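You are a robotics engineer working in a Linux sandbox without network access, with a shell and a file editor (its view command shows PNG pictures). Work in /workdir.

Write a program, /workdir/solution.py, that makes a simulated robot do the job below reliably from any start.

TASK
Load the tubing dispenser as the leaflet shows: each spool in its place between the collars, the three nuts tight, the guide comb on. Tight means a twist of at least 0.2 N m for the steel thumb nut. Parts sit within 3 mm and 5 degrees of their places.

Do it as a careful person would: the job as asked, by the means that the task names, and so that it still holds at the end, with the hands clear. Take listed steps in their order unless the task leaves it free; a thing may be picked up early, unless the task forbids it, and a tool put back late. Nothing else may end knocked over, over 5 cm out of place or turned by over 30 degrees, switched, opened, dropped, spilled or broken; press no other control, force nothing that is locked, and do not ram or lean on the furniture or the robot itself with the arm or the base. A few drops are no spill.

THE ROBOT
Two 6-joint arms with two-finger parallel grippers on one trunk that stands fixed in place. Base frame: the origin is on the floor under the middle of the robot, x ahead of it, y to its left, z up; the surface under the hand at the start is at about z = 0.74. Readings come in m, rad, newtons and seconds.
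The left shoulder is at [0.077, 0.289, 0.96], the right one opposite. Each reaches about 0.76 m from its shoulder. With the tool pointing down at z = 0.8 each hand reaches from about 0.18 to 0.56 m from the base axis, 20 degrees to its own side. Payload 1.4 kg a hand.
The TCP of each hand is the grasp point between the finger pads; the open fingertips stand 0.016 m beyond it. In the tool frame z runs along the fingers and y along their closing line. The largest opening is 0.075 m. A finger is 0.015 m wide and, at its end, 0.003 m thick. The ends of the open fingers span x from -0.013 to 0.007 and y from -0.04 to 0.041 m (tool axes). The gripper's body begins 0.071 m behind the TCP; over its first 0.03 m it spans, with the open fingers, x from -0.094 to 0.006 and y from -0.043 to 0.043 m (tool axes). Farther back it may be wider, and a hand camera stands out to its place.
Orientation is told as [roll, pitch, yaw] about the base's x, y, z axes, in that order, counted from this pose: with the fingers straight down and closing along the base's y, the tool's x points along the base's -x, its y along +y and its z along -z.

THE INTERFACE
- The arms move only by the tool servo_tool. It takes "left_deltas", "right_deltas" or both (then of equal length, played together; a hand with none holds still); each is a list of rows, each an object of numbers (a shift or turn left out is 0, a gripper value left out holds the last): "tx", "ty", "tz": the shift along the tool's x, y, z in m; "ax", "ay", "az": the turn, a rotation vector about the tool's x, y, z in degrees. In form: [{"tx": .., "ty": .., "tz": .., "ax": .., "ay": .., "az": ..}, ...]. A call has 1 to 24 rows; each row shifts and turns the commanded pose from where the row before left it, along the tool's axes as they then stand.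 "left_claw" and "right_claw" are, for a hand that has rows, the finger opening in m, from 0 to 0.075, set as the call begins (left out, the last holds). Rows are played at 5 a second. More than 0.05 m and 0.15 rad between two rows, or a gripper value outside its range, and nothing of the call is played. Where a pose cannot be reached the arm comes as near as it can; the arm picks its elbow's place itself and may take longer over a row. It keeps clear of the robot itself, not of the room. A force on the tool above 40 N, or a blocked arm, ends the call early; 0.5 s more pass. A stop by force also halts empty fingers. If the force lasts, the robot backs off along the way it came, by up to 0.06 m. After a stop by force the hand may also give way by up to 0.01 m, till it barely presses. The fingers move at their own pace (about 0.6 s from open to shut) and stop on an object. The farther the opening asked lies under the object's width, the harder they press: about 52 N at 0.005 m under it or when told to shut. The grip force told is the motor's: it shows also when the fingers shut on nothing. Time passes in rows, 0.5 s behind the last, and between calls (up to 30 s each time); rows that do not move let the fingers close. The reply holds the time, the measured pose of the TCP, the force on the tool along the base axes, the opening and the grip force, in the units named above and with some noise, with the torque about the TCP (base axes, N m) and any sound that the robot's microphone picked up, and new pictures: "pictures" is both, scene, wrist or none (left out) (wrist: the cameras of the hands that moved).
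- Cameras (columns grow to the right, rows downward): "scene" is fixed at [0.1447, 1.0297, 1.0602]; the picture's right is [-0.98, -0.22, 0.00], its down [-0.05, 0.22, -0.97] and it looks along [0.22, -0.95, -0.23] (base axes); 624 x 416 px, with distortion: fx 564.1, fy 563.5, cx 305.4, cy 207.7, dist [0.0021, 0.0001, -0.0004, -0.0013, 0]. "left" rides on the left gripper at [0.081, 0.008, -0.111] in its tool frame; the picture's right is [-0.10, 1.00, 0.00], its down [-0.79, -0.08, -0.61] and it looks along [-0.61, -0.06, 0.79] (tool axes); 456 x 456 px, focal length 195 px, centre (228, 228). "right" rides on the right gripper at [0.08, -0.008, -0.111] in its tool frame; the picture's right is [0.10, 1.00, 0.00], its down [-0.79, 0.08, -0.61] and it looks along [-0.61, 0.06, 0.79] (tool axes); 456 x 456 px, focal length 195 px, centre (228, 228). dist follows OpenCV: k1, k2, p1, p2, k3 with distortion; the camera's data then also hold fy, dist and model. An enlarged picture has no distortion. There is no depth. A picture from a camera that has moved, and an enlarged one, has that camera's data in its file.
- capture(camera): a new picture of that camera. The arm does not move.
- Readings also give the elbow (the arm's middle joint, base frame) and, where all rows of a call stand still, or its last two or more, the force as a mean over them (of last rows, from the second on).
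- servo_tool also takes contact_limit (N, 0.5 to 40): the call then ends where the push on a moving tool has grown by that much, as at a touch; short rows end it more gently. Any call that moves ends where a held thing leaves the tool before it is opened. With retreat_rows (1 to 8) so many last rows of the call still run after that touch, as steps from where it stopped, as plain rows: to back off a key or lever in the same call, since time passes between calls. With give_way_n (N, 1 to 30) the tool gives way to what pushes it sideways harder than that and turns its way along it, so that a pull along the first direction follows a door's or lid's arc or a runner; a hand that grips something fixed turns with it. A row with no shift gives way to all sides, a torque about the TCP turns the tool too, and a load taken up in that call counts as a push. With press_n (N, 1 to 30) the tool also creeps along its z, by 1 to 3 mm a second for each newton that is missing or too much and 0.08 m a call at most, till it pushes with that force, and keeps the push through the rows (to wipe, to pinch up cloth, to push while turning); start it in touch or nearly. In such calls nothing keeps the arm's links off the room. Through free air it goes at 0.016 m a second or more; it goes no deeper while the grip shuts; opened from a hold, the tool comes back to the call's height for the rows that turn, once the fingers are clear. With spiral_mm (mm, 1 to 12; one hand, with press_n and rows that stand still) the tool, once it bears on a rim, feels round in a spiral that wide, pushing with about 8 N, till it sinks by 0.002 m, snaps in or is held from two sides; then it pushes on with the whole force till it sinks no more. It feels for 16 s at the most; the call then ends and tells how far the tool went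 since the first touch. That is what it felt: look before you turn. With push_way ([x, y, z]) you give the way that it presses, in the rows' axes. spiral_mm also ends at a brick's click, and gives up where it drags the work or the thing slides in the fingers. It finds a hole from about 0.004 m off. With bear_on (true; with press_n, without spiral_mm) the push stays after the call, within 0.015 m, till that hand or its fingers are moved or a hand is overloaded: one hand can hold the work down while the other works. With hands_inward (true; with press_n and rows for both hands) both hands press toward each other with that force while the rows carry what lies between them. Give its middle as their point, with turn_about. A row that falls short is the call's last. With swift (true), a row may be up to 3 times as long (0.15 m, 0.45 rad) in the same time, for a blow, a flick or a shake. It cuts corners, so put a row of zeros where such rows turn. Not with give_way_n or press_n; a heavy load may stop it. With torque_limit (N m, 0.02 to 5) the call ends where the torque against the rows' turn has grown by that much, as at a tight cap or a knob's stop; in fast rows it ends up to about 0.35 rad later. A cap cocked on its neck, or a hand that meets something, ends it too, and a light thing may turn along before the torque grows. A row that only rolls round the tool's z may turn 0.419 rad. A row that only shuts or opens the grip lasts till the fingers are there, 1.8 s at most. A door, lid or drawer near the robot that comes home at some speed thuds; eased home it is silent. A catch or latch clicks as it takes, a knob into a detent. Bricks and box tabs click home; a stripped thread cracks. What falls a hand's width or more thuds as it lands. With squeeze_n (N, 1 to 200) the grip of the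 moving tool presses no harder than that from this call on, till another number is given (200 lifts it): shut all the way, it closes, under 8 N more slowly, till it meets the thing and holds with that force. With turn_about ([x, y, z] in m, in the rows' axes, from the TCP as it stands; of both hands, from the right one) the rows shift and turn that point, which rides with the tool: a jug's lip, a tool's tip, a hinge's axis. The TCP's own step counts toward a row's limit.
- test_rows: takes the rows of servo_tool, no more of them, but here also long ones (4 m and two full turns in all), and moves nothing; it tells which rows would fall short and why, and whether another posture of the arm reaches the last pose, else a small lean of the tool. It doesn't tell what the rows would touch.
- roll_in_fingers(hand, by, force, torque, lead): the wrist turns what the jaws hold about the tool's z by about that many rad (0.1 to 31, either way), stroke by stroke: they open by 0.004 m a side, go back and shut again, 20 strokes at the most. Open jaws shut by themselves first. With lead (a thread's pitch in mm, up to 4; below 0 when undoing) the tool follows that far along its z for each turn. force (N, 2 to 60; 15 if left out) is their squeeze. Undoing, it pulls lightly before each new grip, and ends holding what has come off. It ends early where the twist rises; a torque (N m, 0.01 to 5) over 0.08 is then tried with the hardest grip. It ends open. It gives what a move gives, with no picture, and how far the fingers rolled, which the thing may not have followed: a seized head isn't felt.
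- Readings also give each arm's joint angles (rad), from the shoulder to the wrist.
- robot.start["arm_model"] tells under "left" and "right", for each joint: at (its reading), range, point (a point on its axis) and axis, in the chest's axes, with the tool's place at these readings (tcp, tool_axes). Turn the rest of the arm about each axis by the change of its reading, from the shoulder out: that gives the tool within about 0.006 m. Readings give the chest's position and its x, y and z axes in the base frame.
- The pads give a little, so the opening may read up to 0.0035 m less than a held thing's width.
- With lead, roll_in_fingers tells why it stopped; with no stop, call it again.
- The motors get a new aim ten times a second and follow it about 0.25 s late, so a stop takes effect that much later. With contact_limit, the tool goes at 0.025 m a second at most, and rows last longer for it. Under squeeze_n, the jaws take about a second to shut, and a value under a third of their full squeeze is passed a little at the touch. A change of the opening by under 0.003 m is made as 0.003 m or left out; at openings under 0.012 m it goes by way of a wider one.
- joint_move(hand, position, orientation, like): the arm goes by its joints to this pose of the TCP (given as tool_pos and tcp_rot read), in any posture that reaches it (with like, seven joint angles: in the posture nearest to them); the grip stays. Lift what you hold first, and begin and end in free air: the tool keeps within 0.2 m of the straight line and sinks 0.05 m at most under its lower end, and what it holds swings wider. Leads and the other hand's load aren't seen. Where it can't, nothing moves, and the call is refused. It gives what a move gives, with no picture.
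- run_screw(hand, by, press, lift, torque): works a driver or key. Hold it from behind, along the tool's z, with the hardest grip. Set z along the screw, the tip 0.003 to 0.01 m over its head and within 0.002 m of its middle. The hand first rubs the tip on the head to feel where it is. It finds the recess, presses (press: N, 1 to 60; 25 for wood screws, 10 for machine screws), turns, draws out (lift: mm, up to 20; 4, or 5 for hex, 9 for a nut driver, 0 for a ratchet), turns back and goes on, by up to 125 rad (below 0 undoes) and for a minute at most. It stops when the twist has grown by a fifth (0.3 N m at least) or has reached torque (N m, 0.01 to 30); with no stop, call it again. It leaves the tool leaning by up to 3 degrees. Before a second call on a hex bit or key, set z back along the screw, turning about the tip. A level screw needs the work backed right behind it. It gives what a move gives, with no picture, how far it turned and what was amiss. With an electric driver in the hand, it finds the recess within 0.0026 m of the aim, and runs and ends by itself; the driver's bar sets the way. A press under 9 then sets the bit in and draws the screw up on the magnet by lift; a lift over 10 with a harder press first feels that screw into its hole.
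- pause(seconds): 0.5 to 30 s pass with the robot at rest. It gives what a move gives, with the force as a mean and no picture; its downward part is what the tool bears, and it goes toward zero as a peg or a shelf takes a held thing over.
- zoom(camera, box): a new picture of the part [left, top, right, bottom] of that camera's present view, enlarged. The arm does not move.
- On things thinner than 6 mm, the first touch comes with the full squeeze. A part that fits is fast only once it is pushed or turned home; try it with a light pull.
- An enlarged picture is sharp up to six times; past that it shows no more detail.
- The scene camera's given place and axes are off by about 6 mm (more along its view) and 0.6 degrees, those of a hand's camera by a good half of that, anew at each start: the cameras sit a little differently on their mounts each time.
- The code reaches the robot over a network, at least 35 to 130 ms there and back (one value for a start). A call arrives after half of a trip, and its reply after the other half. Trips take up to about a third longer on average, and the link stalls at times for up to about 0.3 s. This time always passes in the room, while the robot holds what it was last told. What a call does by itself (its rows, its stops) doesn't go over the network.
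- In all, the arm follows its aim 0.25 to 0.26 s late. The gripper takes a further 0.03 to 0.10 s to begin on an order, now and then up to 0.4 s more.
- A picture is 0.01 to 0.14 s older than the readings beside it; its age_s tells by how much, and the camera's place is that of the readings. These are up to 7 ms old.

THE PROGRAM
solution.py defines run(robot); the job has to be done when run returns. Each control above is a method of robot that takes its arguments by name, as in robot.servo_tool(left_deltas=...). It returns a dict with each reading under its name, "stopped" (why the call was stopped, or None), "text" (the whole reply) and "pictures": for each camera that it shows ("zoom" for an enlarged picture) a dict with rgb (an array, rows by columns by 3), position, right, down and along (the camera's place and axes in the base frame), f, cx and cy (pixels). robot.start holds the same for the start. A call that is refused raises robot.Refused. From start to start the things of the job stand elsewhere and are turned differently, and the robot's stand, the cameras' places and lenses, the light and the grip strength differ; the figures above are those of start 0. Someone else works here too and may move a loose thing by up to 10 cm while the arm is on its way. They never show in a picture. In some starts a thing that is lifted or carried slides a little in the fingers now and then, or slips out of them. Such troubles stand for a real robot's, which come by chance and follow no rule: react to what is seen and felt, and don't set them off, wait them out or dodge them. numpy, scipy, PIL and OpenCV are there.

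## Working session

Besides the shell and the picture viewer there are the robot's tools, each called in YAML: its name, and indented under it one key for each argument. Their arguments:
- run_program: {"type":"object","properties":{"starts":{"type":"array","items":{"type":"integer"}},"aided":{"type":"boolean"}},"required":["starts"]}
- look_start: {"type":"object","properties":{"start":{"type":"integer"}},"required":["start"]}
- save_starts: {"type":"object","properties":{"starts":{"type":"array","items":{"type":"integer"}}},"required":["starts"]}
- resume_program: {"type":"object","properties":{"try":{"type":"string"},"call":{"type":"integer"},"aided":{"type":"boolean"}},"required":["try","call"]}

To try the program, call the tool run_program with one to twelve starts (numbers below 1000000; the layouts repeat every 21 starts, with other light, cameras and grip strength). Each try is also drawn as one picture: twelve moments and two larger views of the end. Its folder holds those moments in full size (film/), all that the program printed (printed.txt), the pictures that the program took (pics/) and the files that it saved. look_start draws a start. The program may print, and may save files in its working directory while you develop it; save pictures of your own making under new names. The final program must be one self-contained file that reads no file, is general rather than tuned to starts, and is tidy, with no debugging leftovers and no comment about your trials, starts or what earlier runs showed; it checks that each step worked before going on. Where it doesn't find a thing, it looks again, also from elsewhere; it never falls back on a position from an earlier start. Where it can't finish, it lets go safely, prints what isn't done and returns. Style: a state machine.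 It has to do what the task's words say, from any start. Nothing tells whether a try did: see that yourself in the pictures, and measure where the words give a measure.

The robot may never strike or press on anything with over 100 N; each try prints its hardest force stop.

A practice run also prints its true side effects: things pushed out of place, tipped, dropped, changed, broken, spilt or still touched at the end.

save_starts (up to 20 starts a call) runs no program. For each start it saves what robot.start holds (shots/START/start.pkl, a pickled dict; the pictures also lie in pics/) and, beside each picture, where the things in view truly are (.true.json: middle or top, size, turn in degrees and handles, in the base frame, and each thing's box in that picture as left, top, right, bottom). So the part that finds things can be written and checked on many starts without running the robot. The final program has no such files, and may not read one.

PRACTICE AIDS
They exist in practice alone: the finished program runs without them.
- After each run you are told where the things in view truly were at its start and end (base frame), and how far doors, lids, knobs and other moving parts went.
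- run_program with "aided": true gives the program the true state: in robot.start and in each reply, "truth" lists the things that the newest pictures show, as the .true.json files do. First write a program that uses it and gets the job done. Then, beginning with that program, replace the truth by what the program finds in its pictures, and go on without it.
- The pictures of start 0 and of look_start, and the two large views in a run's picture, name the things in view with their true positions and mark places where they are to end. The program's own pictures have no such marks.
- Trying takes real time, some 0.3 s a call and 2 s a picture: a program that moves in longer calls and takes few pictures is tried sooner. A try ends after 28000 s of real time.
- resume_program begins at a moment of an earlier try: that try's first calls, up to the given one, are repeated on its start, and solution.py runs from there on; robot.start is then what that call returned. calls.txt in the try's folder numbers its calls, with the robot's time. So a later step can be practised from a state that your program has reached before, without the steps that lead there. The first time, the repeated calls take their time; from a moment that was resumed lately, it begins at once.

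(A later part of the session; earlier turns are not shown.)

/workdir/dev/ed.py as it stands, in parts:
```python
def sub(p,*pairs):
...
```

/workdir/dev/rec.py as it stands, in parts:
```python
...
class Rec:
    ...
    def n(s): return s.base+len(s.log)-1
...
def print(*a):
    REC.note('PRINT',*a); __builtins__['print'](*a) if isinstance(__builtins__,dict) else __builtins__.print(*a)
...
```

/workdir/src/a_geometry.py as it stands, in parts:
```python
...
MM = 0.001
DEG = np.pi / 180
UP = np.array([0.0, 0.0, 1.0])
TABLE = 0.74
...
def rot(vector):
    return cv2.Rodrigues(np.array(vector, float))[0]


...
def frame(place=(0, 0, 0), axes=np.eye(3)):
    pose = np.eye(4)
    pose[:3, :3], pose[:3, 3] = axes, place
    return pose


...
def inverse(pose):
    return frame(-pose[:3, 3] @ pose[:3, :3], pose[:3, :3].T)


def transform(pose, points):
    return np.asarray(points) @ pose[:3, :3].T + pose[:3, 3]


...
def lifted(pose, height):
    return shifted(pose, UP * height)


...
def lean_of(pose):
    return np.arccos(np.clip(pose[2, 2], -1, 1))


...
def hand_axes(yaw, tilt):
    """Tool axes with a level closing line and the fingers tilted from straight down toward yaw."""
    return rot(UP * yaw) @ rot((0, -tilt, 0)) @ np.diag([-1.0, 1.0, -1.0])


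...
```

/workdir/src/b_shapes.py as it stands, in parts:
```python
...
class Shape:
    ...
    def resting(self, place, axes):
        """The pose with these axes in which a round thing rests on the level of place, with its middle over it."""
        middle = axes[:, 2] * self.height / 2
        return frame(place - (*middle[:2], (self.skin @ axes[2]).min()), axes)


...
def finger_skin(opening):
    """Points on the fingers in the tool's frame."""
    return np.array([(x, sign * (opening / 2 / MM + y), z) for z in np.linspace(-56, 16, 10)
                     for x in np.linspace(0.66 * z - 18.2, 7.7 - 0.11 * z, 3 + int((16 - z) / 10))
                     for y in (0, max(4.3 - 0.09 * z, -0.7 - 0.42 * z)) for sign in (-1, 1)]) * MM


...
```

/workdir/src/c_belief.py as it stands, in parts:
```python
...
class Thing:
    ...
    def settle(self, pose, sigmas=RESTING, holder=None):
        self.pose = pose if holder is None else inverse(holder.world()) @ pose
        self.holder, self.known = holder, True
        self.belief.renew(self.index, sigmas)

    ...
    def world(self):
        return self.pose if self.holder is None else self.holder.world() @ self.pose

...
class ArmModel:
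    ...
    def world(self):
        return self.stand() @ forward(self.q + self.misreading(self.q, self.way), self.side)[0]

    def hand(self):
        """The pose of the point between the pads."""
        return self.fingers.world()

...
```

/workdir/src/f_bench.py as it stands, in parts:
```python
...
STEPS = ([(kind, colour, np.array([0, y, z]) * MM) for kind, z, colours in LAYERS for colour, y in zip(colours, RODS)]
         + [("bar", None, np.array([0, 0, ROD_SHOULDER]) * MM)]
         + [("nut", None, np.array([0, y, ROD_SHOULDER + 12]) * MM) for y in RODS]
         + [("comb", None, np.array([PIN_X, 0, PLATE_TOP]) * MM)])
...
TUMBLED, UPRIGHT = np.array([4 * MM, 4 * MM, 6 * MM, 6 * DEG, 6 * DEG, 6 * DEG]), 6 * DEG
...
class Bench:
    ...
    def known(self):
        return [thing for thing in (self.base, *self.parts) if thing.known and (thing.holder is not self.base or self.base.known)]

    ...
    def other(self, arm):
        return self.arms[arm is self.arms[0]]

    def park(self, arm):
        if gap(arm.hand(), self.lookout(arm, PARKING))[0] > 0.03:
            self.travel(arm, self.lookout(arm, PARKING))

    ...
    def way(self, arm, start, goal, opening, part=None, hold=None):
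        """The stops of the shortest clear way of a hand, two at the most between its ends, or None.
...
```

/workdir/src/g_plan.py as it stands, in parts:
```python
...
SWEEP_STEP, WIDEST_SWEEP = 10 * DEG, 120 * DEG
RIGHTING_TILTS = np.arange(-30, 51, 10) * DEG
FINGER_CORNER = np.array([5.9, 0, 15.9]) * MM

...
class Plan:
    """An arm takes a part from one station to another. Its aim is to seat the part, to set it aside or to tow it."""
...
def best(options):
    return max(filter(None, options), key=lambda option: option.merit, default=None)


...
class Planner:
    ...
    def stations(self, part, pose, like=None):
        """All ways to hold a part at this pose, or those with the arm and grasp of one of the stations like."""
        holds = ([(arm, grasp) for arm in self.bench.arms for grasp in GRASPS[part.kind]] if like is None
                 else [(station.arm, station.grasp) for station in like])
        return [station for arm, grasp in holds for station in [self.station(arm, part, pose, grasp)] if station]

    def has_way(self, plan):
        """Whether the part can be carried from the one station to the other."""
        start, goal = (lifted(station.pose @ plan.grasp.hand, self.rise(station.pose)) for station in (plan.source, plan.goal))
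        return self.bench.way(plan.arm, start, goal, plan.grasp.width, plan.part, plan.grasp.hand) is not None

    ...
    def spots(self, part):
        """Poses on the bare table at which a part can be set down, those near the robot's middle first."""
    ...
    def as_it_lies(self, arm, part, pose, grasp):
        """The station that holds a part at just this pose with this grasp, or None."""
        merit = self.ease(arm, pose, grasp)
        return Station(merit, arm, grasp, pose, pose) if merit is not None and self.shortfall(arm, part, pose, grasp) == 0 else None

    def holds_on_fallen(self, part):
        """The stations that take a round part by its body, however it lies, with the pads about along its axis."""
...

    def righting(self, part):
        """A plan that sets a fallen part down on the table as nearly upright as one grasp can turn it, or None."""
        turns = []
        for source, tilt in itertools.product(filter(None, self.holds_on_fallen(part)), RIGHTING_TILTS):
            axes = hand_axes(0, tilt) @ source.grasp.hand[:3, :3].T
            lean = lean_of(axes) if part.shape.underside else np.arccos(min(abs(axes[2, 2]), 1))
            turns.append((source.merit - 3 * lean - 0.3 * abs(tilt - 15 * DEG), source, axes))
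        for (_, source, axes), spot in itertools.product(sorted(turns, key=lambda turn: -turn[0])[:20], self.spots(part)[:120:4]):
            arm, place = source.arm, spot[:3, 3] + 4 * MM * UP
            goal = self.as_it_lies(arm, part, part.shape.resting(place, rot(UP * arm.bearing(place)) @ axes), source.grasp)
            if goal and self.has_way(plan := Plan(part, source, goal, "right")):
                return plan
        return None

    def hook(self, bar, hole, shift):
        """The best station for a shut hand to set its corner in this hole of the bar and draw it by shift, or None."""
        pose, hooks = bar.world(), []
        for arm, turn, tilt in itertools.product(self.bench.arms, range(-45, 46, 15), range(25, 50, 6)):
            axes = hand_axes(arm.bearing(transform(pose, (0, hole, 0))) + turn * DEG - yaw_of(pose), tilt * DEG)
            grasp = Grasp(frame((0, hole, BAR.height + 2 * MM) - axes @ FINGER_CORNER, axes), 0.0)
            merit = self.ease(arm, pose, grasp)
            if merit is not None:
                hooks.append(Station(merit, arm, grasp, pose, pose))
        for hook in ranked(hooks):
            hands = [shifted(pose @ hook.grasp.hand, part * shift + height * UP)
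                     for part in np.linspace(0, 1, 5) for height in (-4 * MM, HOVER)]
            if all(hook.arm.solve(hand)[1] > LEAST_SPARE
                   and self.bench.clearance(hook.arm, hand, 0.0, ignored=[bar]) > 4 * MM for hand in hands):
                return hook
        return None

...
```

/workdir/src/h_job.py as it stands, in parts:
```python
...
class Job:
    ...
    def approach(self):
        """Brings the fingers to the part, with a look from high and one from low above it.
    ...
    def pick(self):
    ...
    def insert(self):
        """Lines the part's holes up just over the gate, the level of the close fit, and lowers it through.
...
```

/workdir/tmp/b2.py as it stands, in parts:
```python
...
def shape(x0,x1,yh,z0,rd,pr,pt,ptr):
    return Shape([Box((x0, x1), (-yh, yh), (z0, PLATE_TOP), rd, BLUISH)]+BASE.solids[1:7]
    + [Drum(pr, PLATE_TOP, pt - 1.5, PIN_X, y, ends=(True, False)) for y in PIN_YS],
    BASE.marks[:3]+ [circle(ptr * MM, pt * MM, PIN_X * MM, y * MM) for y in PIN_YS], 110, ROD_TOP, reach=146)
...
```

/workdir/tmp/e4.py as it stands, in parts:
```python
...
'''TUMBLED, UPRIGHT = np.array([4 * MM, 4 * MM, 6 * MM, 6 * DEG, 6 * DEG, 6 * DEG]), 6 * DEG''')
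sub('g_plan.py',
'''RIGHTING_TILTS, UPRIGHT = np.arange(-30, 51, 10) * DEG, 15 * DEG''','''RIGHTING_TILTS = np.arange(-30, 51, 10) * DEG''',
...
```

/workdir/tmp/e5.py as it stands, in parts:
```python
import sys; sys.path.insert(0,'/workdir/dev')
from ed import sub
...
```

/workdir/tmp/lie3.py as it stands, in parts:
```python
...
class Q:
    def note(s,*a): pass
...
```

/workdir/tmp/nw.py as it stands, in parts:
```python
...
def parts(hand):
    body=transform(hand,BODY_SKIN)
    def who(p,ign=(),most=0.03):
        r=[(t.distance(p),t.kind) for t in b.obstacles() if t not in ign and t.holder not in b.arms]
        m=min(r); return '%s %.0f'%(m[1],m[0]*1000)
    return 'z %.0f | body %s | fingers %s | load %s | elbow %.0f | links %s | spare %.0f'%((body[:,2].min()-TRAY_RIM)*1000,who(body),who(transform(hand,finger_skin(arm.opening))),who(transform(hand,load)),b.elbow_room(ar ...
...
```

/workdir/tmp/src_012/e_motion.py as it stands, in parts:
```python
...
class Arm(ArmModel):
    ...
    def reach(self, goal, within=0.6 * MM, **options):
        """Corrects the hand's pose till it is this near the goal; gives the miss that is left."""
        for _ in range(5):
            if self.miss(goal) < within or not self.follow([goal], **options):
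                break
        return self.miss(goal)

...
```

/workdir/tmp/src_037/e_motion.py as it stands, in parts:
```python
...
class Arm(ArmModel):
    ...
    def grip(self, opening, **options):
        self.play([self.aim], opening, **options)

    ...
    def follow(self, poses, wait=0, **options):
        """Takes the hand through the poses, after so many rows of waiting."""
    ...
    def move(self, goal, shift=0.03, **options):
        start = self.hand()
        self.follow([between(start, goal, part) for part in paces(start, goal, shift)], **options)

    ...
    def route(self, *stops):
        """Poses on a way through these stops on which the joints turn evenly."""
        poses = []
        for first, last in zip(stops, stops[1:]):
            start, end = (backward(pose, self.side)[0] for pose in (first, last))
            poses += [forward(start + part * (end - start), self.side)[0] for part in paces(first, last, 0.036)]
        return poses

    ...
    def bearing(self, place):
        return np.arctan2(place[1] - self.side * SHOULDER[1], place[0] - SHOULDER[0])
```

```bash
cd /workdir; cat > tmp/e10.py <<'EOF'
import sys; sys.path.insert(0,'/workdir/dev')
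from ed import sub
sub('g_plan.py', ("    def righting(self, part):","    def hook(self"), '''    def righting(self, part):
        """A plan that sets a fallen part down so that it comes to stand or, where one grasp can't turn it that far,
        so that it lies still on its rim or its top within easy reach. None if there is none."""
        turns = []
        for source, tilt in itertools.product(filter(None, self.holds_on_fallen(part)), RIGHTING_TILTS):
            axes = hand_axes(0, tilt) @ source.grasp.hand[:3, :3].T
            lean = lean_of(axes) if part.shape.underside else np.arccos(min(abs(axes[2, 2]), 1))
            for lie, most in ((0, 23 * DEG if part.kind == "nut" else 36 * DEG), (np.pi / 2, 12 * DEG), (np.pi, 23 * DEG)):
                if abs(lean - lie) < most:
                    turns.append((source.merit - 2 * lie - 3 * abs(lean - lie) - 0.3 * abs(tilt - 15 * DEG), source, axes))
        places = [spot[:3, 3] for spot in self.spots(part) if spot[0, 3] > NEAREST_RIGHTING][:100:4]
        for (_, source, axes), place in itertools.product(sorted(turns, key=lambda turn: -turn[0])[:60], places):
            pose = part.shape.resting(place, rot(UP * source.arm.bearing(place)) @ axes)
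            fingers = transform(pose @ source.grasp.hand, finger_skin(source.grasp.width))
            goal = self.as_it_lies(source.arm, part, lifted(pose, max(TABLE + 3 * MM - fingers[:, 2].min(), 0)), source.grasp)
            if goal and self.has_way(plan := Plan(part, source, goal, "right")):
                return plan
        return None

''', "RIGHTING_TILTS = np.arange(-30, 51, 10) * DEG\n", "RIGHTING_TILTS, NEAREST_RIGHTING = np.arange(-30, 51, 10) * DEG, 0.35\n")
EOF
python3 tmp/e10.py
cat > dev/x_drop2.py <<'EOF'

def HOOK(job):
    B=job.bench; P=job.planner; rng=np.random.default_rng(int(abs(REC.start['left_tool_pos'][0])*1e5))
    def step():
        nm=REC.state=job.state.__name__; p=job.plan
        REC.note('==',nm,*((p.part.kind,p.arm.name,'tilt %.0f'%(180-lean_of(p.source.pose@p.grasp.hand)/DEG),'->%.0f'%(180-lean_of(p.goal.pose@p.grasp.hand)/DEG),'merit %.2f'%p.merit,p.aim,p.source.pose[:3,3]*100,p.goal.pose[:2,3]*100,'lean %.0f -> %.0f'%(lean_of(p.source.pose)/DEG,lean_of(p.goal.pose)/DEG)) if nm=='approach' else ()))
        if nm in ('choose','approach','search'): REC.chk[REC.n()]=(nm,len(job.placed),_dump(job))
        job.state=job.step()
    while job.state.__name__!='choose': step()
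    done=set()
    for i in [16,0,16,6,16,12,3,16,16,0,16,6,16,12,3]:
        if REC.n()>DROP_CALLS: break
        kind=STEPS[i][0]; parts=[p for p in B.known() if p.kind==kind and id(p) not in done and lean_of(p.world())<UPRIGHT]
        opts=[(s,p) for p in parts for s in [best(P.stations(p,p.world()))] if s]
        if not opts: continue
        src,part=opts[rng.integers(len(opts))]
        job.placed=[None]*i; job.candidates=lambda:[part] if part.known else []; job.plan=Plan(part,src,src,'aside'); arm=src.arm
        old=STEPS[i]; STEPS[i]=(old[0],part.colour,old[2]); n0=REC.n(); job.troubles=0; P.failed=[]
        try:
            job.approach(); job.pick()
            p=B.base.place()+np.array([-0.06,rng.uniform(-0.1,0.1),0.2])
            goal=frame(p,hand_axes(arm.bearing(p),25*DEG))
            B.park(B.other(arm))
            stops=B.way(arm,arm.hand(),goal,arm.opening,part,inverse(part.world())@arm.hand())
            if stops is None: stops=[arm.hand(),lifted(arm.hand(),0.1)]
            r=arm.route(*stops); k=max(2,int(len(r)*rng.uniform(0.2,0.6)))
            arm.follow(r[:k]); at=part.place(); part.holder=None; part.settle(part.world())
            try: arm.follow(r[k:k+4],opening=min(arm.opening+0.02,0.075))
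            except Trouble: pass
            part.settle(part.world(),holder=arm)
            arm.grip(0); arm.opening=0.0
            REC.note('PRINT DROPPED',kind,at*1000); job.state=job.recover; job.troubles=1; n0=REC.n(); stages=[]
            while job.state.__name__!='give_up' and not (job.state.__name__=='choose' and part.known and lean_of(part.world())<=UPRIGHT):
                if job.state.__name__=='choose_righting': stages.append(round(lean_of(part.world())/DEG))
                step()
            ok=job.state.__name__!='give_up'
            print('DROP',kind,'at',n0,'ok' if ok else 'FAILED',stages,REC.n()-n0,(part.place()*1000).round())
            if not ok:
                done.add(id(part)); B.parts.remove(part)
                for a in B.arms: a.grip(0.06)
                part.holder=None
        except Trouble as t:
            print(kind,t); part.known=False; part.holder=None; arm.grip(0.06); arm.move(lifted(arm.hand(),0.05))
        STEPS[i]=old; del job.candidates; job.placed=[]; job.plan=None
    job.state=None
_dump0=_dump
def _dump(job):
    c=job.__dict__.pop('candidates',None); r=_dump0(job)
    if c: job.candidates=c
    return r
DROP_CALLS=560
EOF
cat src/c_belief.py | sed -n 55,159p
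```

```text
        self.pose = frame(self.pose[:3, 3] + step[:3], rot(step[3:]) @ self.pose[:3, :3])

    def world(self):
        return self.pose if self.holder is None else self.holder.world() @ self.pose

    def place(self):
        return self.world()[:3, 3]

    def skin(self):
        return transform(self.world(), self.shape.skin)

    def distance(self, points):
        local = transform(inverse(self.world()), points)
        return min(solid.distance(local).min() for solid in self.shape.solids)

    def twists(self):
        """How the thing moves with each error of the belief."""
        if self.holder is None:
            matrix, axes = np.zeros((6, len(self.belief.cov))), np.eye(3)
        else:
            matrix, axes = self.holder.twists(), self.holder.world()[:3, :3]
        matrix[:, self.index] = free_twists(self.world(), axes)
        return matrix


CAMERA_MOUNTS = {"left": frame((0.0803, 0.008, -0.1103), rot((-0.4964, -0.5476, 1.6018))),
                 "right": frame((0.0807, -0.008, -0.1101), rot((-0.5332, -0.4842, 1.4155)))}
OFFSET, LOCAL, BACKLASH, SAG, STAND, MOUNT = (slice(6 * i, 6 * i + 6) for i in range(6))
LOCAL_SIGMA = 0.09 * DEG
USUAL_ERRORS = np.concatenate([
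    np.array([0, 0, 0, 1.5, 0, 0]) * DEG, np.zeros(6), np.array([-15, -4, -1, -3, -9, -6]) * DEG / 100,
    np.array([0, 0.05, 0.05, 0.4, 1, 0]) * DEG, [6 * MM, 0, 0, 0, -0.4 * DEG, 0], np.zeros(6)])
ERROR_SIGMAS = np.concatenate([
    np.array([0.7, 1, 1, 2.2, 1.6, 1.6]) * DEG, np.full(6, LOCAL_SIGMA), np.full(6, 0.04 * DEG),
    np.array([0.01, 0.05, 0.1, 0.4, 0.6, 0.01]) * DEG,
    [8 * MM, 4 * MM, 4 * MM], [0.4 * DEG] * 3, [3 * MM] * 3, [0.3 * DEG] * 3])


class ArmModel:
    """Where an arm truly is, given its joint readings and the errors learnt so far."""

    def __init__(self, belief, name):
        self.belief, self.name, self.side = belief, name, 1 if name == "left" else -1
        self.errors, self.way = USUAL_ERRORS.copy(), np.zeros(6)
        self.q, self.opening, self.reply = None, 0.075, None
        belief.enrol(self, ERROR_SIGMAS)
        self.fingers = Thing(belief, "fingers", finger_shape(self.opening))

    def read(self, reply):
        q = np.delete(reply[self.name + "_joint angles"], 2)
        pose, points, axes = forward(q, self.side)
        levers = np.cross(axes, pose[:3, 3] - points)
        q += levers @ np.linalg.solve(levers.T @ levers + 0.01 * np.eye(3), reply[self.name + "_tool_pos"] - pose[:3, 3])
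        if self.q is not None and np.abs(q - self.q).max() > 0.0025:
            keep = 0.9 * np.exp(-length(q - self.q) / 0.6)
            self.errors[LOCAL] *= keep
            self.belief.renew(self.index[LOCAL], np.full(6, LOCAL_SIGMA * np.sqrt(1 - keep ** 2)), keep)
            self.way = np.clip(self.way + (q - self.q) / 0.003, -1, 1)
        self.q, self.opening, self.reply = q, reply[self.name + "_opening"], reply

    def correct(self, step):
        self.errors = self.errors + step

    def doubt(self):
        self.belief.renew(self.index[LOCAL], np.full(6, 3 * LOCAL_SIGMA), keep=1.0)

    def misreading(self, q, way):
        errors = self.errors
        return errors[OFFSET] + errors[LOCAL] + errors[BACKLASH] * way + errors[SAG] * gravity_torques(q, self.side)

    def stand(self):
        errors = self.errors[STAND]
        return turned(frame(errors[:3]), errors[3:], SHOULDER * (1, self.side, 1))

    def world(self):
        return self.stand() @ forward(self.q + self.misreading(self.q, self.way), self.side)[0]

    def hand(self):
        """The pose of the point between the pads."""
        return self.fingers.world()

    def mount(self):
        errors = self.errors[MOUNT]
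        return turned(shifted(CAMERA_MOUNTS[self.name], errors[:3]), errors[3:],
                      CAMERA_MOUNTS[self.name][:3, 3] + errors[:3])

    def camera(self):
        return self.world() @ self.mount()

    def solve(self, hand, way=0.0):
        """The readings at which the hand truly has this pose, and the reach to spare."""
        q, spare = backward(inverse(self.stand()) @ hand @ inverse(self.fingers.pose), self.side)
        q = q - self.misreading(q, way)
        return q, min(spare, 0.15 * (q - LOWEST).min(), 0.15 * (HIGHEST - q).min())

    def twists(self, of_camera=False):
        _, points, axes = forward(self.q + self.misreading(self.q, self.way), self.side)
        joints = twists(points, axes)
        matrix = np.zeros((6, len(self.belief.cov)))
        matrix[:, self.index] = np.hstack([
            joints, joints, joints * self.way, joints * gravity_torques(self.q, self.side),
            free_twists(frame(points[0]), np.eye(3)), free_twists(self.camera(), self.world()[:3, :3]) * of_camera])
        return matrix
```

```bash
cd /workdir; sed -i 's/DROP_CALLS=560/DROP_CALLS=430/' dev/x_drop2.py; printf 'MOST_TROUBLES=5\n' > dev/x.py; dev/build.sh dev/rec.py dev/x.py dev/x_drop2.py; sed -n 28,56p src/c_belief.py
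```

```text
2251 solution.py

    def restore(self, snapshot):
        self.cov = snapshot[0].copy()
        for member, state in zip(self.members, snapshot[1]):
            vars(member).update(state)


RESTING = np.array([4 * MM, 4 * MM, 0.15 * MM, 0.05 * DEG, 0.05 * DEG, 2 * DEG])


class Thing:
    """A rigid thing; its pose is told in the robot's frame, or in that of the arm or thing that holds it."""

    def __init__(self, belief, kind, shape):
        self.belief, self.kind, self.shape, self.colour = belief, kind, shape, None
        self.pose, self.holder, self.known, self.fallen = np.eye(4), None, False, False
        belief.enrol(self, RESTING)

    def settle(self, pose, sigmas=RESTING, holder=None):
        self.pose = pose if holder is None else inverse(holder.world()) @ pose
        self.holder, self.known = holder, True
        self.belief.renew(self.index, sigmas)

    def doubt(self, sigmas):
        self.belief.renew(self.index, sigmas, keep=1.0)

    def correct(self, step):
        self.pose = frame(self.pose[:3, 3] + step[:3], rot(step[3:]) @ self.pose[:3, :3])
```

run_program:
  starts: [1,3,4,5,6,8,9,10]
  aided: true

```text
start 1: the program ran to its end; ended at 733 s after 511 calls; force stops 0; side effects: none; picture: runs/041_start1/film.png
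truly, at the start (base frame, m): brass foot collar middle [0.385, -0.141, 0.75], turned -98.0 degrees; brass foot collar middle [0.376, -0.202, 0.75], turned -98.0 degrees; brass foot collar middle [0.367, -0.264, 0.75], turned -98.0 degrees; black tubing spool middle [0.392, 0.416, 0.762], turned 4.0 degrees; red tubing spool middle [0.347, 0.3, 0.762], turned -156.0 degrees; blue tubing spool middle [0.472, 0.451, 0.762], turned 44.0 degrees; black spacer middle [0.446, -0.15, 0.753], turned -98.0 degrees; black spacer middle [0.437, -0.211, 0.753], turned -98.0 degrees; black spacer middle [0.428, -0.273, 0.753], turned -98.0 degrees; yellow tubing spool middle [0.508, 0.371, 0.762], turned -76.0 degrees; green tubing spool middle [0.311, 0.381, 0.762], turned -36.0 degrees; orange tubing spool middle [0.427, 0.335, 0.762], turned -116.0 degrees; white brake collar middle [0.508, -0.159, 0.75], turned -98.0 degrees; white brake collar middle [0.499, -0.22, 0.75], turned -98.0 degrees; white brake collar middle [0.49, -0.282, 0.75], turned -98.0 degrees; top bar middle [0.285, 0.059, 0.746], turned -86.0 degrees
truly, at the end (base frame, m): brass foot collar middle [0.385, -0.141, 0.75], turned -98.0 degrees; brass foot collar middle [0.555, -0.012, 0.746], turned -147.0 degrees; brass foot collar middle [0.367, -0.264, 0.75], turned -98.0 degrees; black tubing spool middle [0.392, 0.416, 0.762], turned 4.0 degrees; red tubing spool middle [0.347, 0.3, 0.762], turned -156.0 degrees; blue tubing spool middle [0.472, 0.451, 0.762], turned 44.0 degrees; black spacer middle [0.436, -0.157, 0.753], turned -95.0 degrees; black spacer middle [0.437, -0.211, 0.753], turned -98.0 degrees; black spacer middle [0.428, -0.273, 0.753], turned -98.0 degrees; yellow tubing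 spool middle [0.508, 0.371, 0.762], turned -76.0 degrees; green tubing spool middle [0.311, 0.381, 0.762], turned -36.0 degrees; orange tubing spool middle [0.427, 0.335, 0.762], turned -116.0 degrees; white brake collar middle [0.507, -0.159, 0.75], turned -98.0 degrees; white brake collar middle [0.499, -0.22, 0.75], turned -98.0 degrees; white brake collar middle [0.49, -0.281, 0.75], turned -98.0 degrees; top bar middle [0.285, 0.059, 0.746], turned -86.0 degrees
DROP nut at 33 FAILED [178, 89, 89, 89, 89] 215 [557. -50. 754.]
Step 1: the left arm was stopped in row 5 (left hand): the held thing left the tool; the commanded pose is now the measured one.
DROP brass collar at 264 ok [42, 38] 101 [559.   1. 742.]
Step 17: the right hand does not get to its goal.
Step 17: the left arm was stopped in row 5 (left hand): the held thing left the tool; the commanded pose is now the measured one.
DROP nut at 377 ok [177, 19] 134 [555. -66. 741.]
placed 0 tight 0 calls 511 real 1279 s

start 3: the program ran to its end; ended at 698 s after 465 calls; force stops 0; side effects: none; picture: runs/041_start3/film.png
truly, at the start (base frame, m): brass foot collar middle [0.421, -0.114, 0.75], turned -76.0 degrees; brass foot collar middle [0.436, -0.174, 0.75], turned -76.0 degrees; brass foot collar middle [0.451, -0.234, 0.75], turned -76.0 degrees; black tubing spool middle [0.437, 0.495, 0.762], turned -30.0 degrees; red tubing spool middle [0.335, 0.425, 0.762], turned 170.0 degrees; blue tubing spool middle [0.524, 0.48, 0.762], turned 10.0 degrees; black spacer middle [0.482, -0.099, 0.753], turned -76.0 degrees; black spacer middle [0.496, -0.159, 0.753], turned -76.0 degrees; black spacer middle [0.511, -0.22, 0.753], turned -76.0 degrees; yellow tubing spool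 middle [0.508, 0.393, 0.762], turned -110.0 degrees; green tubing spool middle [0.351, 0.511, 0.762], turned -70.0 degrees; orange tubing spool middle [0.422, 0.409, 0.762], turned -150.0 degrees; white brake collar middle [0.542, -0.084, 0.75], turned -76.0 degrees; white brake collar middle [0.557, -0.145, 0.75], turned -76.0 degrees; white brake collar middle [0.571, -0.205, 0.75], turned -76.0 degrees; top bar middle [0.34, 0.153, 0.746], turned -89.0 degrees
truly, at the end (base frame, m): brass foot collar middle [0.445, -0.029, 0.746], turned -17.0 degrees; brass foot collar middle [0.436, -0.174, 0.75], turned -76.0 degrees; brass foot collar middle [0.451, -0.234, 0.75], turned -76.0 degrees; black tubing spool middle [0.437, 0.495, 0.762], turned -30.0 degrees; red tubing spool middle [0.331, 0.431, 0.762], turned 173.0 degrees; blue tubing spool middle [0.373, 0.389, 0.766], turned -13.0 degrees; black spacer middle [0.359, -0.003, 0.749], turned 16.0 degrees; black spacer middle [0.496, -0.159, 0.753], turned -76.0 degrees; black spacer middle [0.511, -0.22, 0.753], turned -76.0 degrees; yellow tubing spool middle [0.508, 0.393, 0.762], turned -110.0 degrees; green tubing spool middle [0.351, 0.511, 0.762], turned -70.0 degrees; orange tubing spool middle [0.425, 0.412, 0.762], turned -153.0 degrees; white brake collar middle [0.542, -0.085, 0.75], turned -76.0 degrees; white brake collar middle [0.557, -0.145, 0.75], turned -76.0 degrees; white brake collar middle [0.357, -0.253, 0.746], turned -148.0 degrees; top bar middle [0.34, 0.153, 0.746], turned -89.0 degrees
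DROP nut at 33 ok [] 25 [512.  10. 739.]
DROP brass collar at 70 ok [] 10 [450. -33. 741.]
DROP nut at 92 ok [] 9 [482.  77. 751.]
DROP spacer at 113 ok [90] 74 [364.  -6. 740.]
DROP nut at 199 ok [] 24 [513.  11. 739.]
DROP white collar at 236 ok [21] 64 [ 361. -258.  742.]
Step 4: no blue spool is to be found.
DROP spool at 313 ok [] 114 [379. 388. 744.]
DROP nut at 440 ok [] 25 [529.  50. 738.]
placed 0 tight 0 calls 465 real 1347 s

start 4: the program ran to its end; ended at 858 s after 626 calls; force stops 0; side effects: none; picture: runs/041_start4/film.png
truly, at the start (base frame, m): brass foot collar middle [0.359, -0.244, 0.75], turned -90.0 degrees; brass foot collar middle [0.359, -0.306, 0.75], turned -90.0 degrees; brass foot collar middle [0.359, -0.368, 0.75], turned -90.0 degrees; black tubing spool middle [0.409, 0.387, 0.762], turned -27.0 degrees; red tubing spool middle [0.311, 0.311, 0.762], turned 173.0 degrees; blue tubing spool middle [0.497, 0.376, 0.762], turned 13.0 degrees; black spacer middle [0.421, -0.244, 0.753], turned -90.0 degrees; black spacer middle [0.421, -0.306, 0.753], turned -90.0 degrees; black spacer middle [0.421, -0.368, 0.753], turned -90.0 degrees; yellow tubing spool middle [0.486, 0.289, 0.762], turned -107.0 degrees; green tubing spool middle [0.322, 0.398, 0.762], turned -67.0 degrees; orange tubing spool middle [0.398, 0.3, 0.762], turned -147.0 degrees; white brake collar middle [0.483, -0.244, 0.75], turned -90.0 degrees; white brake collar middle [0.483, -0.306, 0.75], turned -90.0 degrees; white brake collar middle [0.483, -0.368, 0.75], turned -90.0 degrees; top bar middle [0.559, -0.027, 0.746], turned -80.0 degrees
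truly, at the end (base frame, m): brass foot collar middle [0.372, -0.257, 0.75], turned -73.0 degrees; brass foot collar middle [0.384, -0.314, 0.75], turned -73.0 degrees; brass foot collar middle [0.437, -0.313, 0.75], turned -62.0 degrees; black tubing spool middle [0.409, 0.387, 0.762], turned -27.0 degrees; red tubing spool middle [0.311, 0.311, 0.762], turned 173.0 degrees; blue tubing spool middle [0.497, 0.376, 0.762], turned 13.0 degrees; black spacer middle [0.431, 0.197, 0.749], turned -151.0 degrees; black spacer middle [0.466, -0.299, 0.753], turned -64.0 degrees; black spacer middle [0.458, -0.362, 0.753], turned -77.0 degrees; yellow tubing spool middle [0.486, 0.289, 0.762], turned -107.0 degrees; green tubing spool middle [0.322, 0.398, 0.762], turned -67.0 degrees; orange tubing spool middle [0.398, 0.3, 0.762], turned -147.0 degrees; white brake collar middle [0.359, 0.196, 0.746], turned -131.0 degrees; white brake collar middle [0.493, -0.287, 0.75], turned -81.0 degrees; white brake collar middle [0.522, -0.347, 0.75], turned -75.0 degrees; top bar middle [0.559, -0.027, 0.746], turned -80.0 degrees
DROP nut at 33 ok [] 45 [ 427. -200.  739.]
DROP brass collar at 90 ok [] 46 [ 380. -331.  745.]
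DROP nut at 148 ok [] 47 [ 497. -301.  740.]
DROP spacer at 207 ok [90] 60 [435. 179. 740.]
nut the nut is not in the hand as it was
DROP white collar at 289 ok [90, 90] 337 [362. 181. 740.]
placed 0 tight 0 calls 626 real 1668 s

start 5: the program ran to its end; ended at 1002 s after 675 calls; force stops 0; side effects: none; picture: runs/041_start5/film.png
truly, at the start (base frame, m): brass foot collar middle [0.416, -0.252, 0.75], turned -80.0 degrees; brass foot collar middle [0.426, -0.313, 0.75], turned -80.0 degrees; brass foot collar middle [0.437, -0.374, 0.75], turned -80.0 degrees; black tubing spool middle [0.529, 0.414, 0.762], turned -10.0 degrees; red tubing spool middle [0.458, 0.312, 0.762], turned -170.0 degrees; blue tubing spool middle [0.616, 0.429, 0.762], turned 30.0 degrees; black spacer middle [0.477, -0.241, 0.753], turned -80.0 degrees; black spacer middle [0.487, -0.302, 0.753], turned -80.0 degrees; black spacer middle [0.498, -0.363, 0.753], turned -80.0 degrees; yellow tubing spool middle [0.631, 0.343, 0.762], turned -90.0 degrees; green tubing spool middle [0.442, 0.398, 0.762], turned -50.0 degrees; orange tubing spool middle [0.545, 0.327, 0.762], turned -130.0 degrees; white brake collar middle [0.538, -0.231, 0.75], turned -80.0 degrees; white brake collar middle [0.548, -0.292, 0.75], turned -80.0 degrees; white brake collar middle [0.559, -0.353, 0.75], turned -80.0 degrees; top bar middle [0.42, 0.043, 0.746], turned 78.0 degrees
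truly, at the end (base frame, m): brass foot collar middle [0.415, -0.253, 0.75], turned -79.0 degrees; brass foot collar middle [0.465, -0.181, 0.746], turned -57.0 degrees; brass foot collar middle [0.437, -0.374, 0.75], turned -80.0 degrees; black tubing spool middle [0.529, 0.414, 0.762], turned -10.0 degrees; red tubing spool middle [0.458, 0.311, 0.762], turned -170.0 degrees; blue tubing spool middle [0.616, 0.429, 0.762], turned 30.0 degrees; black spacer middle [0.379, 0.124, 0.749], turned -144.0 degrees; black spacer middle [0.487, -0.302, 0.753], turned -80.0 degrees; black spacer middle [0.498, -0.363, 0.753], turned -80.0 degrees; yellow tubing spool middle [0.631, 0.343, 0.762], turned -90.0 degrees; green tubing spool middle [0.449, 0.397, 0.772], turned 18.0 degrees; orange tubing spool middle [0.545, 0.327, 0.762], turned -130.0 degrees; white brake collar middle [0.538, -0.231, 0.75], turned -80.0 degrees; white brake collar middle [0.548, -0.292, 0.75], turned -80.0 degrees; white brake collar middle [0.559, -0.254, 0.75], turned -69.0 degrees; top bar middle [0.42, 0.043, 0.746], turned 78.0 degrees
DROP nut at 33 ok [43] 81 [ 419. -120.  738.]
DROP brass collar at 127 ok [] 22 [ 460. -187.  742.]
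DROP nut at 162 ok [] 14 [ 547. -150.  739.]
DROP spacer at 188 ok [90] 101 [377. 117. 740.]
DROP nut at 303 ok [] 14 [ 532. -155.  740.]
DROP white collar at 329 ok [] 13 [ 552. -262.  746.]
Step 4: no green spool is to be found.
Step 4: no green spool is to be found.
Step 4: no green spool is to be found.
Step 4: no green spool is to be found.
Step 4: no green spool is to be found.
DROP spool at 357 FAILED [] 316 [ 3.  4. 24.]
placed 0 tight 0 calls 675 real 1899 s

start 6: the program ran to its end; ended at 860 s after 551 calls; force stops 0; side effects: none; picture: runs/041_start6/film.png
truly, at the start (base frame, m): brass foot collar middle [0.463, -0.094, 0.75], turned -91.0 degrees; brass foot collar middle [0.462, -0.156, 0.75], turned -91.0 degrees; brass foot collar middle [0.46, -0.218, 0.75], turned -91.0 degrees; black tubing spool middle [0.492, 0.474, 0.762], turned -31.0 degrees; red tubing spool middle [0.389, 0.404, 0.762], turned 169.0 degrees; blue tubing spool middle [0.579, 0.458, 0.762], turned 9.0 degrees; black spacer middle [0.525, -0.096, 0.753], turned -91.0 degrees; black spacer middle [0.524, -0.158, 0.753], turned -91.0 degrees; black spacer middle [0.522, -0.22, 0.753], turned -91.0 degrees; yellow tubing spool middle [0.562, 0.371, 0.762], turned -111.0 degrees; green tubing spool middle [0.406, 0.491, 0.762], turned -71.0 degrees; orange tubing spool middle [0.476, 0.388, 0.762], turned -151.0 degrees; white brake collar middle [0.587, -0.097, 0.75], turned -91.0 degrees; white brake collar middle [0.586, -0.159, 0.75], turned -91.0 degrees; white brake collar middle [0.584, -0.221, 0.75], turned -91.0 degrees; top bar middle [0.364, 0.06, 0.746], turned -98.0 degrees
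truly, at the end (base frame, m): brass foot collar middle [0.446, -0.085, 0.75], turned -90.0 degrees; brass foot collar middle [0.468, -0.167, 0.75], turned -91.0 degrees; brass foot collar middle [0.467, -0.229, 0.75], turned -90.0 degrees; black tubing spool middle [0.492, 0.474, 0.762], turned -31.0 degrees; red tubing spool middle [0.413, 0.361, 0.767], turned 159.0 degrees; blue tubing spool middle [0.579, 0.458, 0.762], turned 9.0 degrees; black spacer middle [0.541, -0.108, 0.753], turned -89.0 degrees; black spacer middle [0.365, -0.098, 0.749], turned 52.0 degrees; black spacer middle [0.529, -0.23, 0.753], turned -91.0 degrees; yellow tubing spool middle [0.562, 0.371, 0.762], turned -111.0 degrees; green tubing spool middle [0.406, 0.491, 0.762], turned -71.0 degrees; orange tubing spool middle [0.476, 0.388, 0.762], turned -151.0 degrees; white brake collar middle [0.611, -0.118, 0.75], turned -89.0 degrees; white brake collar middle [0.571, -0.105, 0.75], turned -83.0 degrees; white brake collar middle [0.591, -0.231, 0.75], turned -90.0 degrees; top bar middle [0.364, 0.06, 0.746], turned -98.0 degrees
DROP nut at 35 ok [] 44 [ 615. -123.  741.]
brass collar the brass collar is not where it was
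Step 17: the fingers did not get the nut.
DROP nut at 96 ok [179] 78 [ 653. -110.  741.]
DROP spacer at 188 ok [91] 63 [ 359. -101.  740.]
nut the fingers did not get the nut
DROP white collar at 274 ok [] 14 [ 564. -109.  746.]
Step 4: no red spool is to be found.
DROP spool at 301 ok [] 114 [407. 361. 744.]
Step 17: the fallen nut is out of reach.
Step 17: the fallen nut is out of reach.
DROP nut at 428 FAILED [179, 179, 179] 121 [475.  -9. 767.]
placed 0 tight 0 calls 551 real 1531 s

start 8: the program ran to its end; ended at 702 s after 486 calls; force stops 0; side effects: none; picture: runs/041_start8/film.png
truly, at the start (base frame, m): brass foot collar middle [0.389, -0.282, 0.75], turned -74.0 degrees; brass foot collar middle [0.407, -0.341, 0.75], turned -74.0 degrees; brass foot collar middle [0.424, -0.401, 0.75], turned -74.0 degrees; black tubing spool middle [0.465, 0.411, 0.762], turned -6.0 degrees; red tubing spool middle [0.401, 0.304, 0.762], turned -166.0 degrees; blue tubing spool middle [0.55, 0.432, 0.762], turned 34.0 degrees; black spacer middle [0.449, -0.264, 0.753], turned -74.0 degrees; black spacer middle [0.466, -0.324, 0.753], turned -74.0 degrees; black spacer middle [0.483, -0.384, 0.753], turned -74.0 degrees; yellow tubing spool middle [0.571, 0.347, 0.762], turned -86.0 degrees; green tubing spool middle [0.379, 0.389, 0.762], turned -46.0 degrees; orange tubing spool middle [0.486, 0.325, 0.762], turned -126.0 degrees; white brake collar middle [0.508, -0.247, 0.75], turned -74.0 degrees; white brake collar middle [0.526, -0.307, 0.75], turned -74.0 degrees; white brake collar middle [0.543, -0.366, 0.75], turned -74.0 degrees; top bar middle [0.658, 0.07, 0.746], turned 86.0 degrees
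truly, at the end (base frame, m): brass foot collar middle [0.391, -0.24, 0.75], turned -73.0 degrees; brass foot collar middle [0.41, -0.299, 0.75], turned -73.0 degrees; brass foot collar middle [0.496, -0.245, 0.75], turned 169.0 degrees; black tubing spool middle [0.465, 0.411, 0.762], turned -6.0 degrees; red tubing spool middle [0.401, 0.304, 0.762], turned -166.0 degrees; blue tubing spool middle [0.55, 0.432, 0.762], turned 34.0 degrees; black spacer middle [0.43, -0.213, 0.753], turned -71.0 degrees; black spacer middle [0.405, -0.165, 0.749], turned -89.0 degrees; black spacer middle [0.489, -0.34, 0.753], turned -71.0 degrees; yellow tubing spool middle [0.571, 0.347, 0.762], turned -86.0 degrees; green tubing spool middle [0.379, 0.389, 0.762], turned -46.0 degrees; orange tubing spool middle [0.486, 0.325, 0.762], turned -126.0 degrees; white brake collar middle [0.509, -0.203, 0.75], turned -73.0 degrees; white brake collar middle [0.529, -0.262, 0.75], turned -73.0 degrees; white brake collar middle [0.546, -0.321, 0.75], turned -74.0 degrees; top bar middle [0.658, 0.07, 0.746], turned 86.0 degrees
DROP nut at 33 ok [43] 114 [371. -72. 737.]
DROP brass collar at 159 ok [] 31 [ 484. -287.  745.]
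DROP nut at 202 ok [] 19 [389. -59. 739.]
DROP spacer at 234 ok [90] 83 [ 403. -158.  741.]
Step 17: the fingers did not get the nut.
Step 17: no nut is to be found.
DROP nut at 329 ok [177] 157 [ 429. -169.  744.]
placed 0 tight 0 calls 486 real 1363 s

start 9: the program ran to its end; ended at 739 s after 508 calls; force stops 0; side effects: none; picture: runs/041_start9/film.png
truly, at the start (base frame, m): brass foot collar middle [0.498, -0.128, 0.75], turned -109.0 degrees; brass foot collar middle [0.478, -0.187, 0.75], turned -109.0 degrees; brass foot collar middle [0.459, -0.246, 0.75], turned -109.0 degrees; black tubing spool middle [0.484, 0.445, 0.762], turned -29.0 degrees; red tubing spool middle [0.384, 0.371, 0.762], turned 171.0 degrees; blue tubing spool middle [0.571, 0.431, 0.762], turned 11.0 degrees; black spacer middle [0.557, -0.148, 0.753], turned -109.0 degrees; black spacer middle [0.537, -0.207, 0.753], turned -109.0 degrees; black spacer middle [0.517, -0.265, 0.753], turned -109.0 degrees; yellow tubing spool middle [0.558, 0.345, 0.762], turned -109.0 degrees; green tubing spool middle [0.397, 0.458, 0.762], turned -69.0 degrees; orange tubing spool middle [0.471, 0.358, 0.762], turned -149.0 degrees; white brake collar middle [0.616, -0.168, 0.75], turned -109.0 degrees; white brake collar middle [0.596, -0.227, 0.75], turned -109.0 degrees; white brake collar middle [0.576, -0.285, 0.75], turned -109.0 degrees; top bar middle [0.422, 0.114, 0.746], turned -95.0 degrees
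truly, at the end (base frame, m): brass foot collar middle [0.507, 0.001, 0.758], turned -98.0 degrees; brass foot collar middle [0.439, -0.273, 0.75], turned -96.0 degrees; black tubing spool middle [0.484, 0.445, 0.762], turned -29.0 degrees; red tubing spool middle [0.384, 0.371, 0.762], turned 171.0 degrees; blue tubing spool middle [0.366, 0.256, 0.758], turned -106.0 degrees; black spacer middle [0.371, -0.101, 0.749], turned -96.0 degrees; black spacer middle [0.507, -0.22, 0.753], turned -96.0 degrees; black spacer middle [0.502, -0.28, 0.753], turned -96.0 degrees; yellow tubing spool middle [0.558, 0.345, 0.762], turned -109.0 degrees; green tubing spool middle [0.397, 0.458, 0.762], turned -69.0 degrees; orange tubing spool middle [0.471, 0.358, 0.762], turned -149.0 degrees; white brake collar middle [0.577, -0.164, 0.75], turned -98.0 degrees; white brake collar middle [0.571, -0.225, 0.75], turned -95.0 degrees; white brake collar middle [0.425, -0.043, 0.746], turned 12.0 degrees; top bar middle [0.422, 0.114, 0.746], turned -95.0 degrees; tube guide comb middle [0.341, 0.074, 0.755], turned -80.0 degrees
DROP nut at 35 ok [] 14 [637. -99. 738.]
DROP brass collar at 61 ok [] 22 [504.   4. 750.]
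DROP nut at 96 ok [178, 90] 134 [ 363. -179.  738.]
DROP spacer at 242 ok [90] 64 [ 499. -277.  745.]
DROP nut at 318 ok [] 44 [ 625. -224.  741.]
DROP white collar at 374 ok [24] 53 [422. -40. 740.]
DROP spool at 440 ok [21] 68 [361. 259. 740.]
placed 0 tight 0 calls 508 real 1329 s

start 10: the program ran to its end; ended at 643 s after 454 calls; force stops 0; side effects: none; picture: runs/041_start10/film.png
truly, at the start (base frame, m): brass foot collar middle [0.465, -0.223, 0.75], turned -111.0 degrees; brass foot collar middle [0.442, -0.28, 0.75], turned -111.0 degrees; brass foot collar middle [0.419, -0.338, 0.75], turned -111.0 degrees; black tubing spool middle [0.366, 0.383, 0.762], turned -20.0 degrees; red tubing spool middle [0.278, 0.295, 0.762], turned -180.0 degrees; blue tubing spool middle [0.454, 0.383, 0.762], turned 20.0 degrees; black spacer middle [0.522, -0.245, 0.753], turned -111.0 degrees; black spacer middle [0.5, -0.303, 0.753], turned -111.0 degrees; black spacer middle [0.477, -0.361, 0.753], turned -111.0 degrees; yellow tubing spool middle [0.454, 0.295, 0.762], turned -100.0 degrees; green tubing spool middle [0.278, 0.383, 0.762], turned -60.0 degrees; orange tubing spool middle [0.366, 0.295, 0.762], turned -140.0 degrees; white brake collar middle [0.58, -0.268, 0.75], turned -111.0 degrees; white brake collar middle [0.557, -0.326, 0.75], turned -111.0 degrees; white brake collar middle [0.535, -0.383, 0.75], turned -111.0 degrees; top bar middle [0.319, -0.029, 0.746], turned 101.0 degrees
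truly, at the end (base frame, m): brass foot collar middle [0.457, -0.187, 0.75], turned -107.0 degrees; brass foot collar middle [0.442, -0.281, 0.75], turned -111.0 degrees; brass foot collar middle [0.419, -0.338, 0.75], turned -111.0 degrees; black tubing spool middle [0.366, 0.383, 0.762], turned -20.0 degrees; red tubing spool middle [0.278, 0.295, 0.762], turned -180.0 degrees; blue tubing spool middle [0.454, 0.383, 0.762], turned 20.0 degrees; black spacer middle [0.522, -0.245, 0.753], turned -111.0 degrees; black spacer middle [0.5, -0.303, 0.753], turned -111.0 degrees; black spacer middle [0.365, -0.167, 0.749], turned -29.0 degrees; yellow tubing spool middle [0.454, 0.295, 0.762], turned -100.0 degrees; green tubing spool middle [0.278, 0.383, 0.762], turned -60.0 degrees; orange tubing spool middle [0.366, 0.295, 0.762], turned -140.0 degrees; white brake collar middle [0.58, -0.268, 0.75], turned -111.0 degrees; white brake collar middle [0.537, -0.303, 0.75], turned -112.0 degrees; white brake collar middle [0.467, -0.225, 0.75], turned -88.0 degrees; top bar middle [0.319, -0.029, 0.746], turned 101.0 degrees
Step 17: no nut is to be found.
DROP nut at 33 ok [] 88 [ 620. -150.  740.]
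DROP brass collar at 133 ok [] 34 [ 455. -179.  744.]
DROP nut at 179 ok [] 38 [ 433. -242.  740.]
DROP spacer at 229 ok [89] 61 [ 383. -161.  740.]
DROP nut at 305 ok [25] 99 [ 536. -122.  738.]
DROP white collar at 416 ok [] 38 [ 462. -217.  747.]
placed 0 tight 0 calls 454 real 1296 s
```

```bash
cd /workdir; for s in 1 4 6; do echo "--- $s"; grep -E "PRINT|== approach|STOPPED|SOUND" runs/041_start$s/notes.txt | cut -c1-190; done
```

```text
--- 1
[32] SOUND heard: thud
[33] PRINT DROPPED nut [ 469.1 -128.   874.8]
[73] == approach nut right tilt 30 ->50 merit 0.58 right [ 49.5 -11.5  76. ] [55.3 -2.3] lean 177 -> 101
[128] == approach nut right tilt 30 ->30 merit 1.17 right [55.2 -2.8 75.6] [55.4  1.6] lean 89 -> 89
[168] == approach nut right tilt 30 ->30 merit 1.19 right [55.4  1.4 75.4] [55.3 -4.3] lean 89 -> 89
[208] == approach nut right tilt 20 ->20 merit 1.17 right [55.4 -4.3 75.4] [55.3 -4.3] lean 88 -> 88
[248] PRINT DROP nut at 33 FAILED [178, 89, 89, 89, 89] 215 [557. -50. 754.]
[264] PRINT DROPPED brass collar [392.8 -61.  862.3]
[307] == approach brass collar left tilt 10 ->40 merit 1.02 right [39.4 -5.4 74.9] [53.9 22. ] lean 42 -> 12
[316] STOPPED stopped in row 5 (left hand): the held thing left the tool; the commanded pose is now the measured one
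[316] PRINT Step 1: the left arm was stopped in row 5 (left hand): the held thing left the tool; the commanded pose is now the measured one.
[343] == approach brass collar right tilt 50 ->20 merit 0.59 right [39.1 -5.5 74.8] [56.1  0. ] lean 37 -> 7
[365] PRINT DROP brass collar at 264 ok [42, 38] 101 [559.   1. 742.]
[376] SOUND heard: thud
[377] PRINT DROPPED nut [497.5 -41.6 900. ]
[439] == approach nut right tilt 30 ->50 merit 0.78 right [54.3 -4.1 75.5] [57.4 11.5] lean 178 -> 102
[446] PRINT Step 17: the right hand does not get to its goal.
[493] == approach nut left tilt 40 ->50 merit 1.09 right [55.3 -5.7 74.1] [53.9 22. ] lean 19 -> 9
[502] STOPPED stopped in row 5 (left hand): the held thing left the tool; the commanded pose is now the measured one
[502] PRINT Step 17: the left arm was stopped in row 5 (left hand): the held thing left the tool; the commanded pose is now the measured one.
[511] PRINT DROP nut at 377 ok [177, 19] 134 [555. -66. 741.]
--- 4
[33] PRINT DROPPED nut [ 449.  -138.8  902. ]
[78] PRINT DROP nut at 33 ok [] 45 [ 427. -200.  739.]
[90] PRINT DROPPED brass collar [ 374.7 -332.9  801.5]
[136] PRINT DROP brass collar at 90 ok [] 46 [ 380. -331.  745.]
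[148] PRINT DROPPED nut [ 495.  -302.2  829.9]
[195] PRINT DROP nut at 148 ok [] 47 [ 497. -301.  740.]
[206] SOUND heard: thud
[207] PRINT DROPPED spacer [ 394.8 -132.1  866.5]
[243] == approach spacer right tilt 30 ->50 merit -0.36 right [ 38.3 -19.9  75.2] [43.7 18. ] lean 90 -> 18
[267] PRINT DROP spacer at 207 ok [90] 60 [435. 179. 740.]
[275] PRINT nut the nut is not in the hand as it was
[289] PRINT DROPPED white collar [ 421.9 -157.2  868. ]
[437] == approach white collar right tilt 30 ->30 merit 1.01 right [ 41.5 -16.3  75.5] [35.7 17.5] lean 90 -> 90
[512] == approach white collar left tilt 20 ->50 merit 0.92 right [36.3 18.6 75.5] [36.2 17.9] lean 90 -> 160
[626] PRINT DROP white collar at 289 ok [90, 90] 337 [362. 181. 740.]
--- 6
[34] SOUND heard: thud
[35] PRINT DROPPED nut [ 616.8 -129.6  828.6]
[79] PRINT DROP nut at 35 ok [] 44 [ 615. -123.  741.]
[82] PRINT brass collar the brass collar is not where it was
[96] PRINT DROPPED nut [568.2 -84.2 825.8]
[152] == approach nut right tilt 20 ->20 merit 1.09 right [53.2 -6.6 76. ] [ 36. -10.] lean 178 -> 178
[162] PRINT Step 17: the fingers did not get the nut.
[174] PRINT DROP nut at 96 ok [179] 78 [ 653. -110.  741.]
[187] SOUND heard: thud
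[188] PRINT DROPPED spacer [490.3 -56.5 851.8]
[228] == approach spacer right tilt 30 ->50 merit -0.01 right [55.2 -4.6 75.3] [36.1 -9.9] lean 92 -> 172
[251] PRINT DROP spacer at 188 ok [91] 63 [ 359. -101.  740.]
[259] PRINT nut the fingers did not get the nut
[274] PRINT DROPPED white collar [ 565.8 -113.1  824. ]
[288] PRINT DROP white collar at 274 ok [] 14 [ 564. -109.  746.]
[301] PRINT DROPPED spool [402.1 349.3 823.1]
[382] PRINT Step 4: no red spool is to be found.
[415] PRINT DROP spool at 301 ok [] 114 [407. 361. 744.]
[427] SOUND heard: thud
[428] PRINT DROPPED nut [503.9  14.9 907.8]
[468] PRINT Step 17: the fallen nut is out of reach.
[511] PRINT Step 17: the fallen nut is out of reach.
[549] PRINT DROP nut at 428 FAILED [179, 179, 179] 121 [475.  -9. 767.]
```

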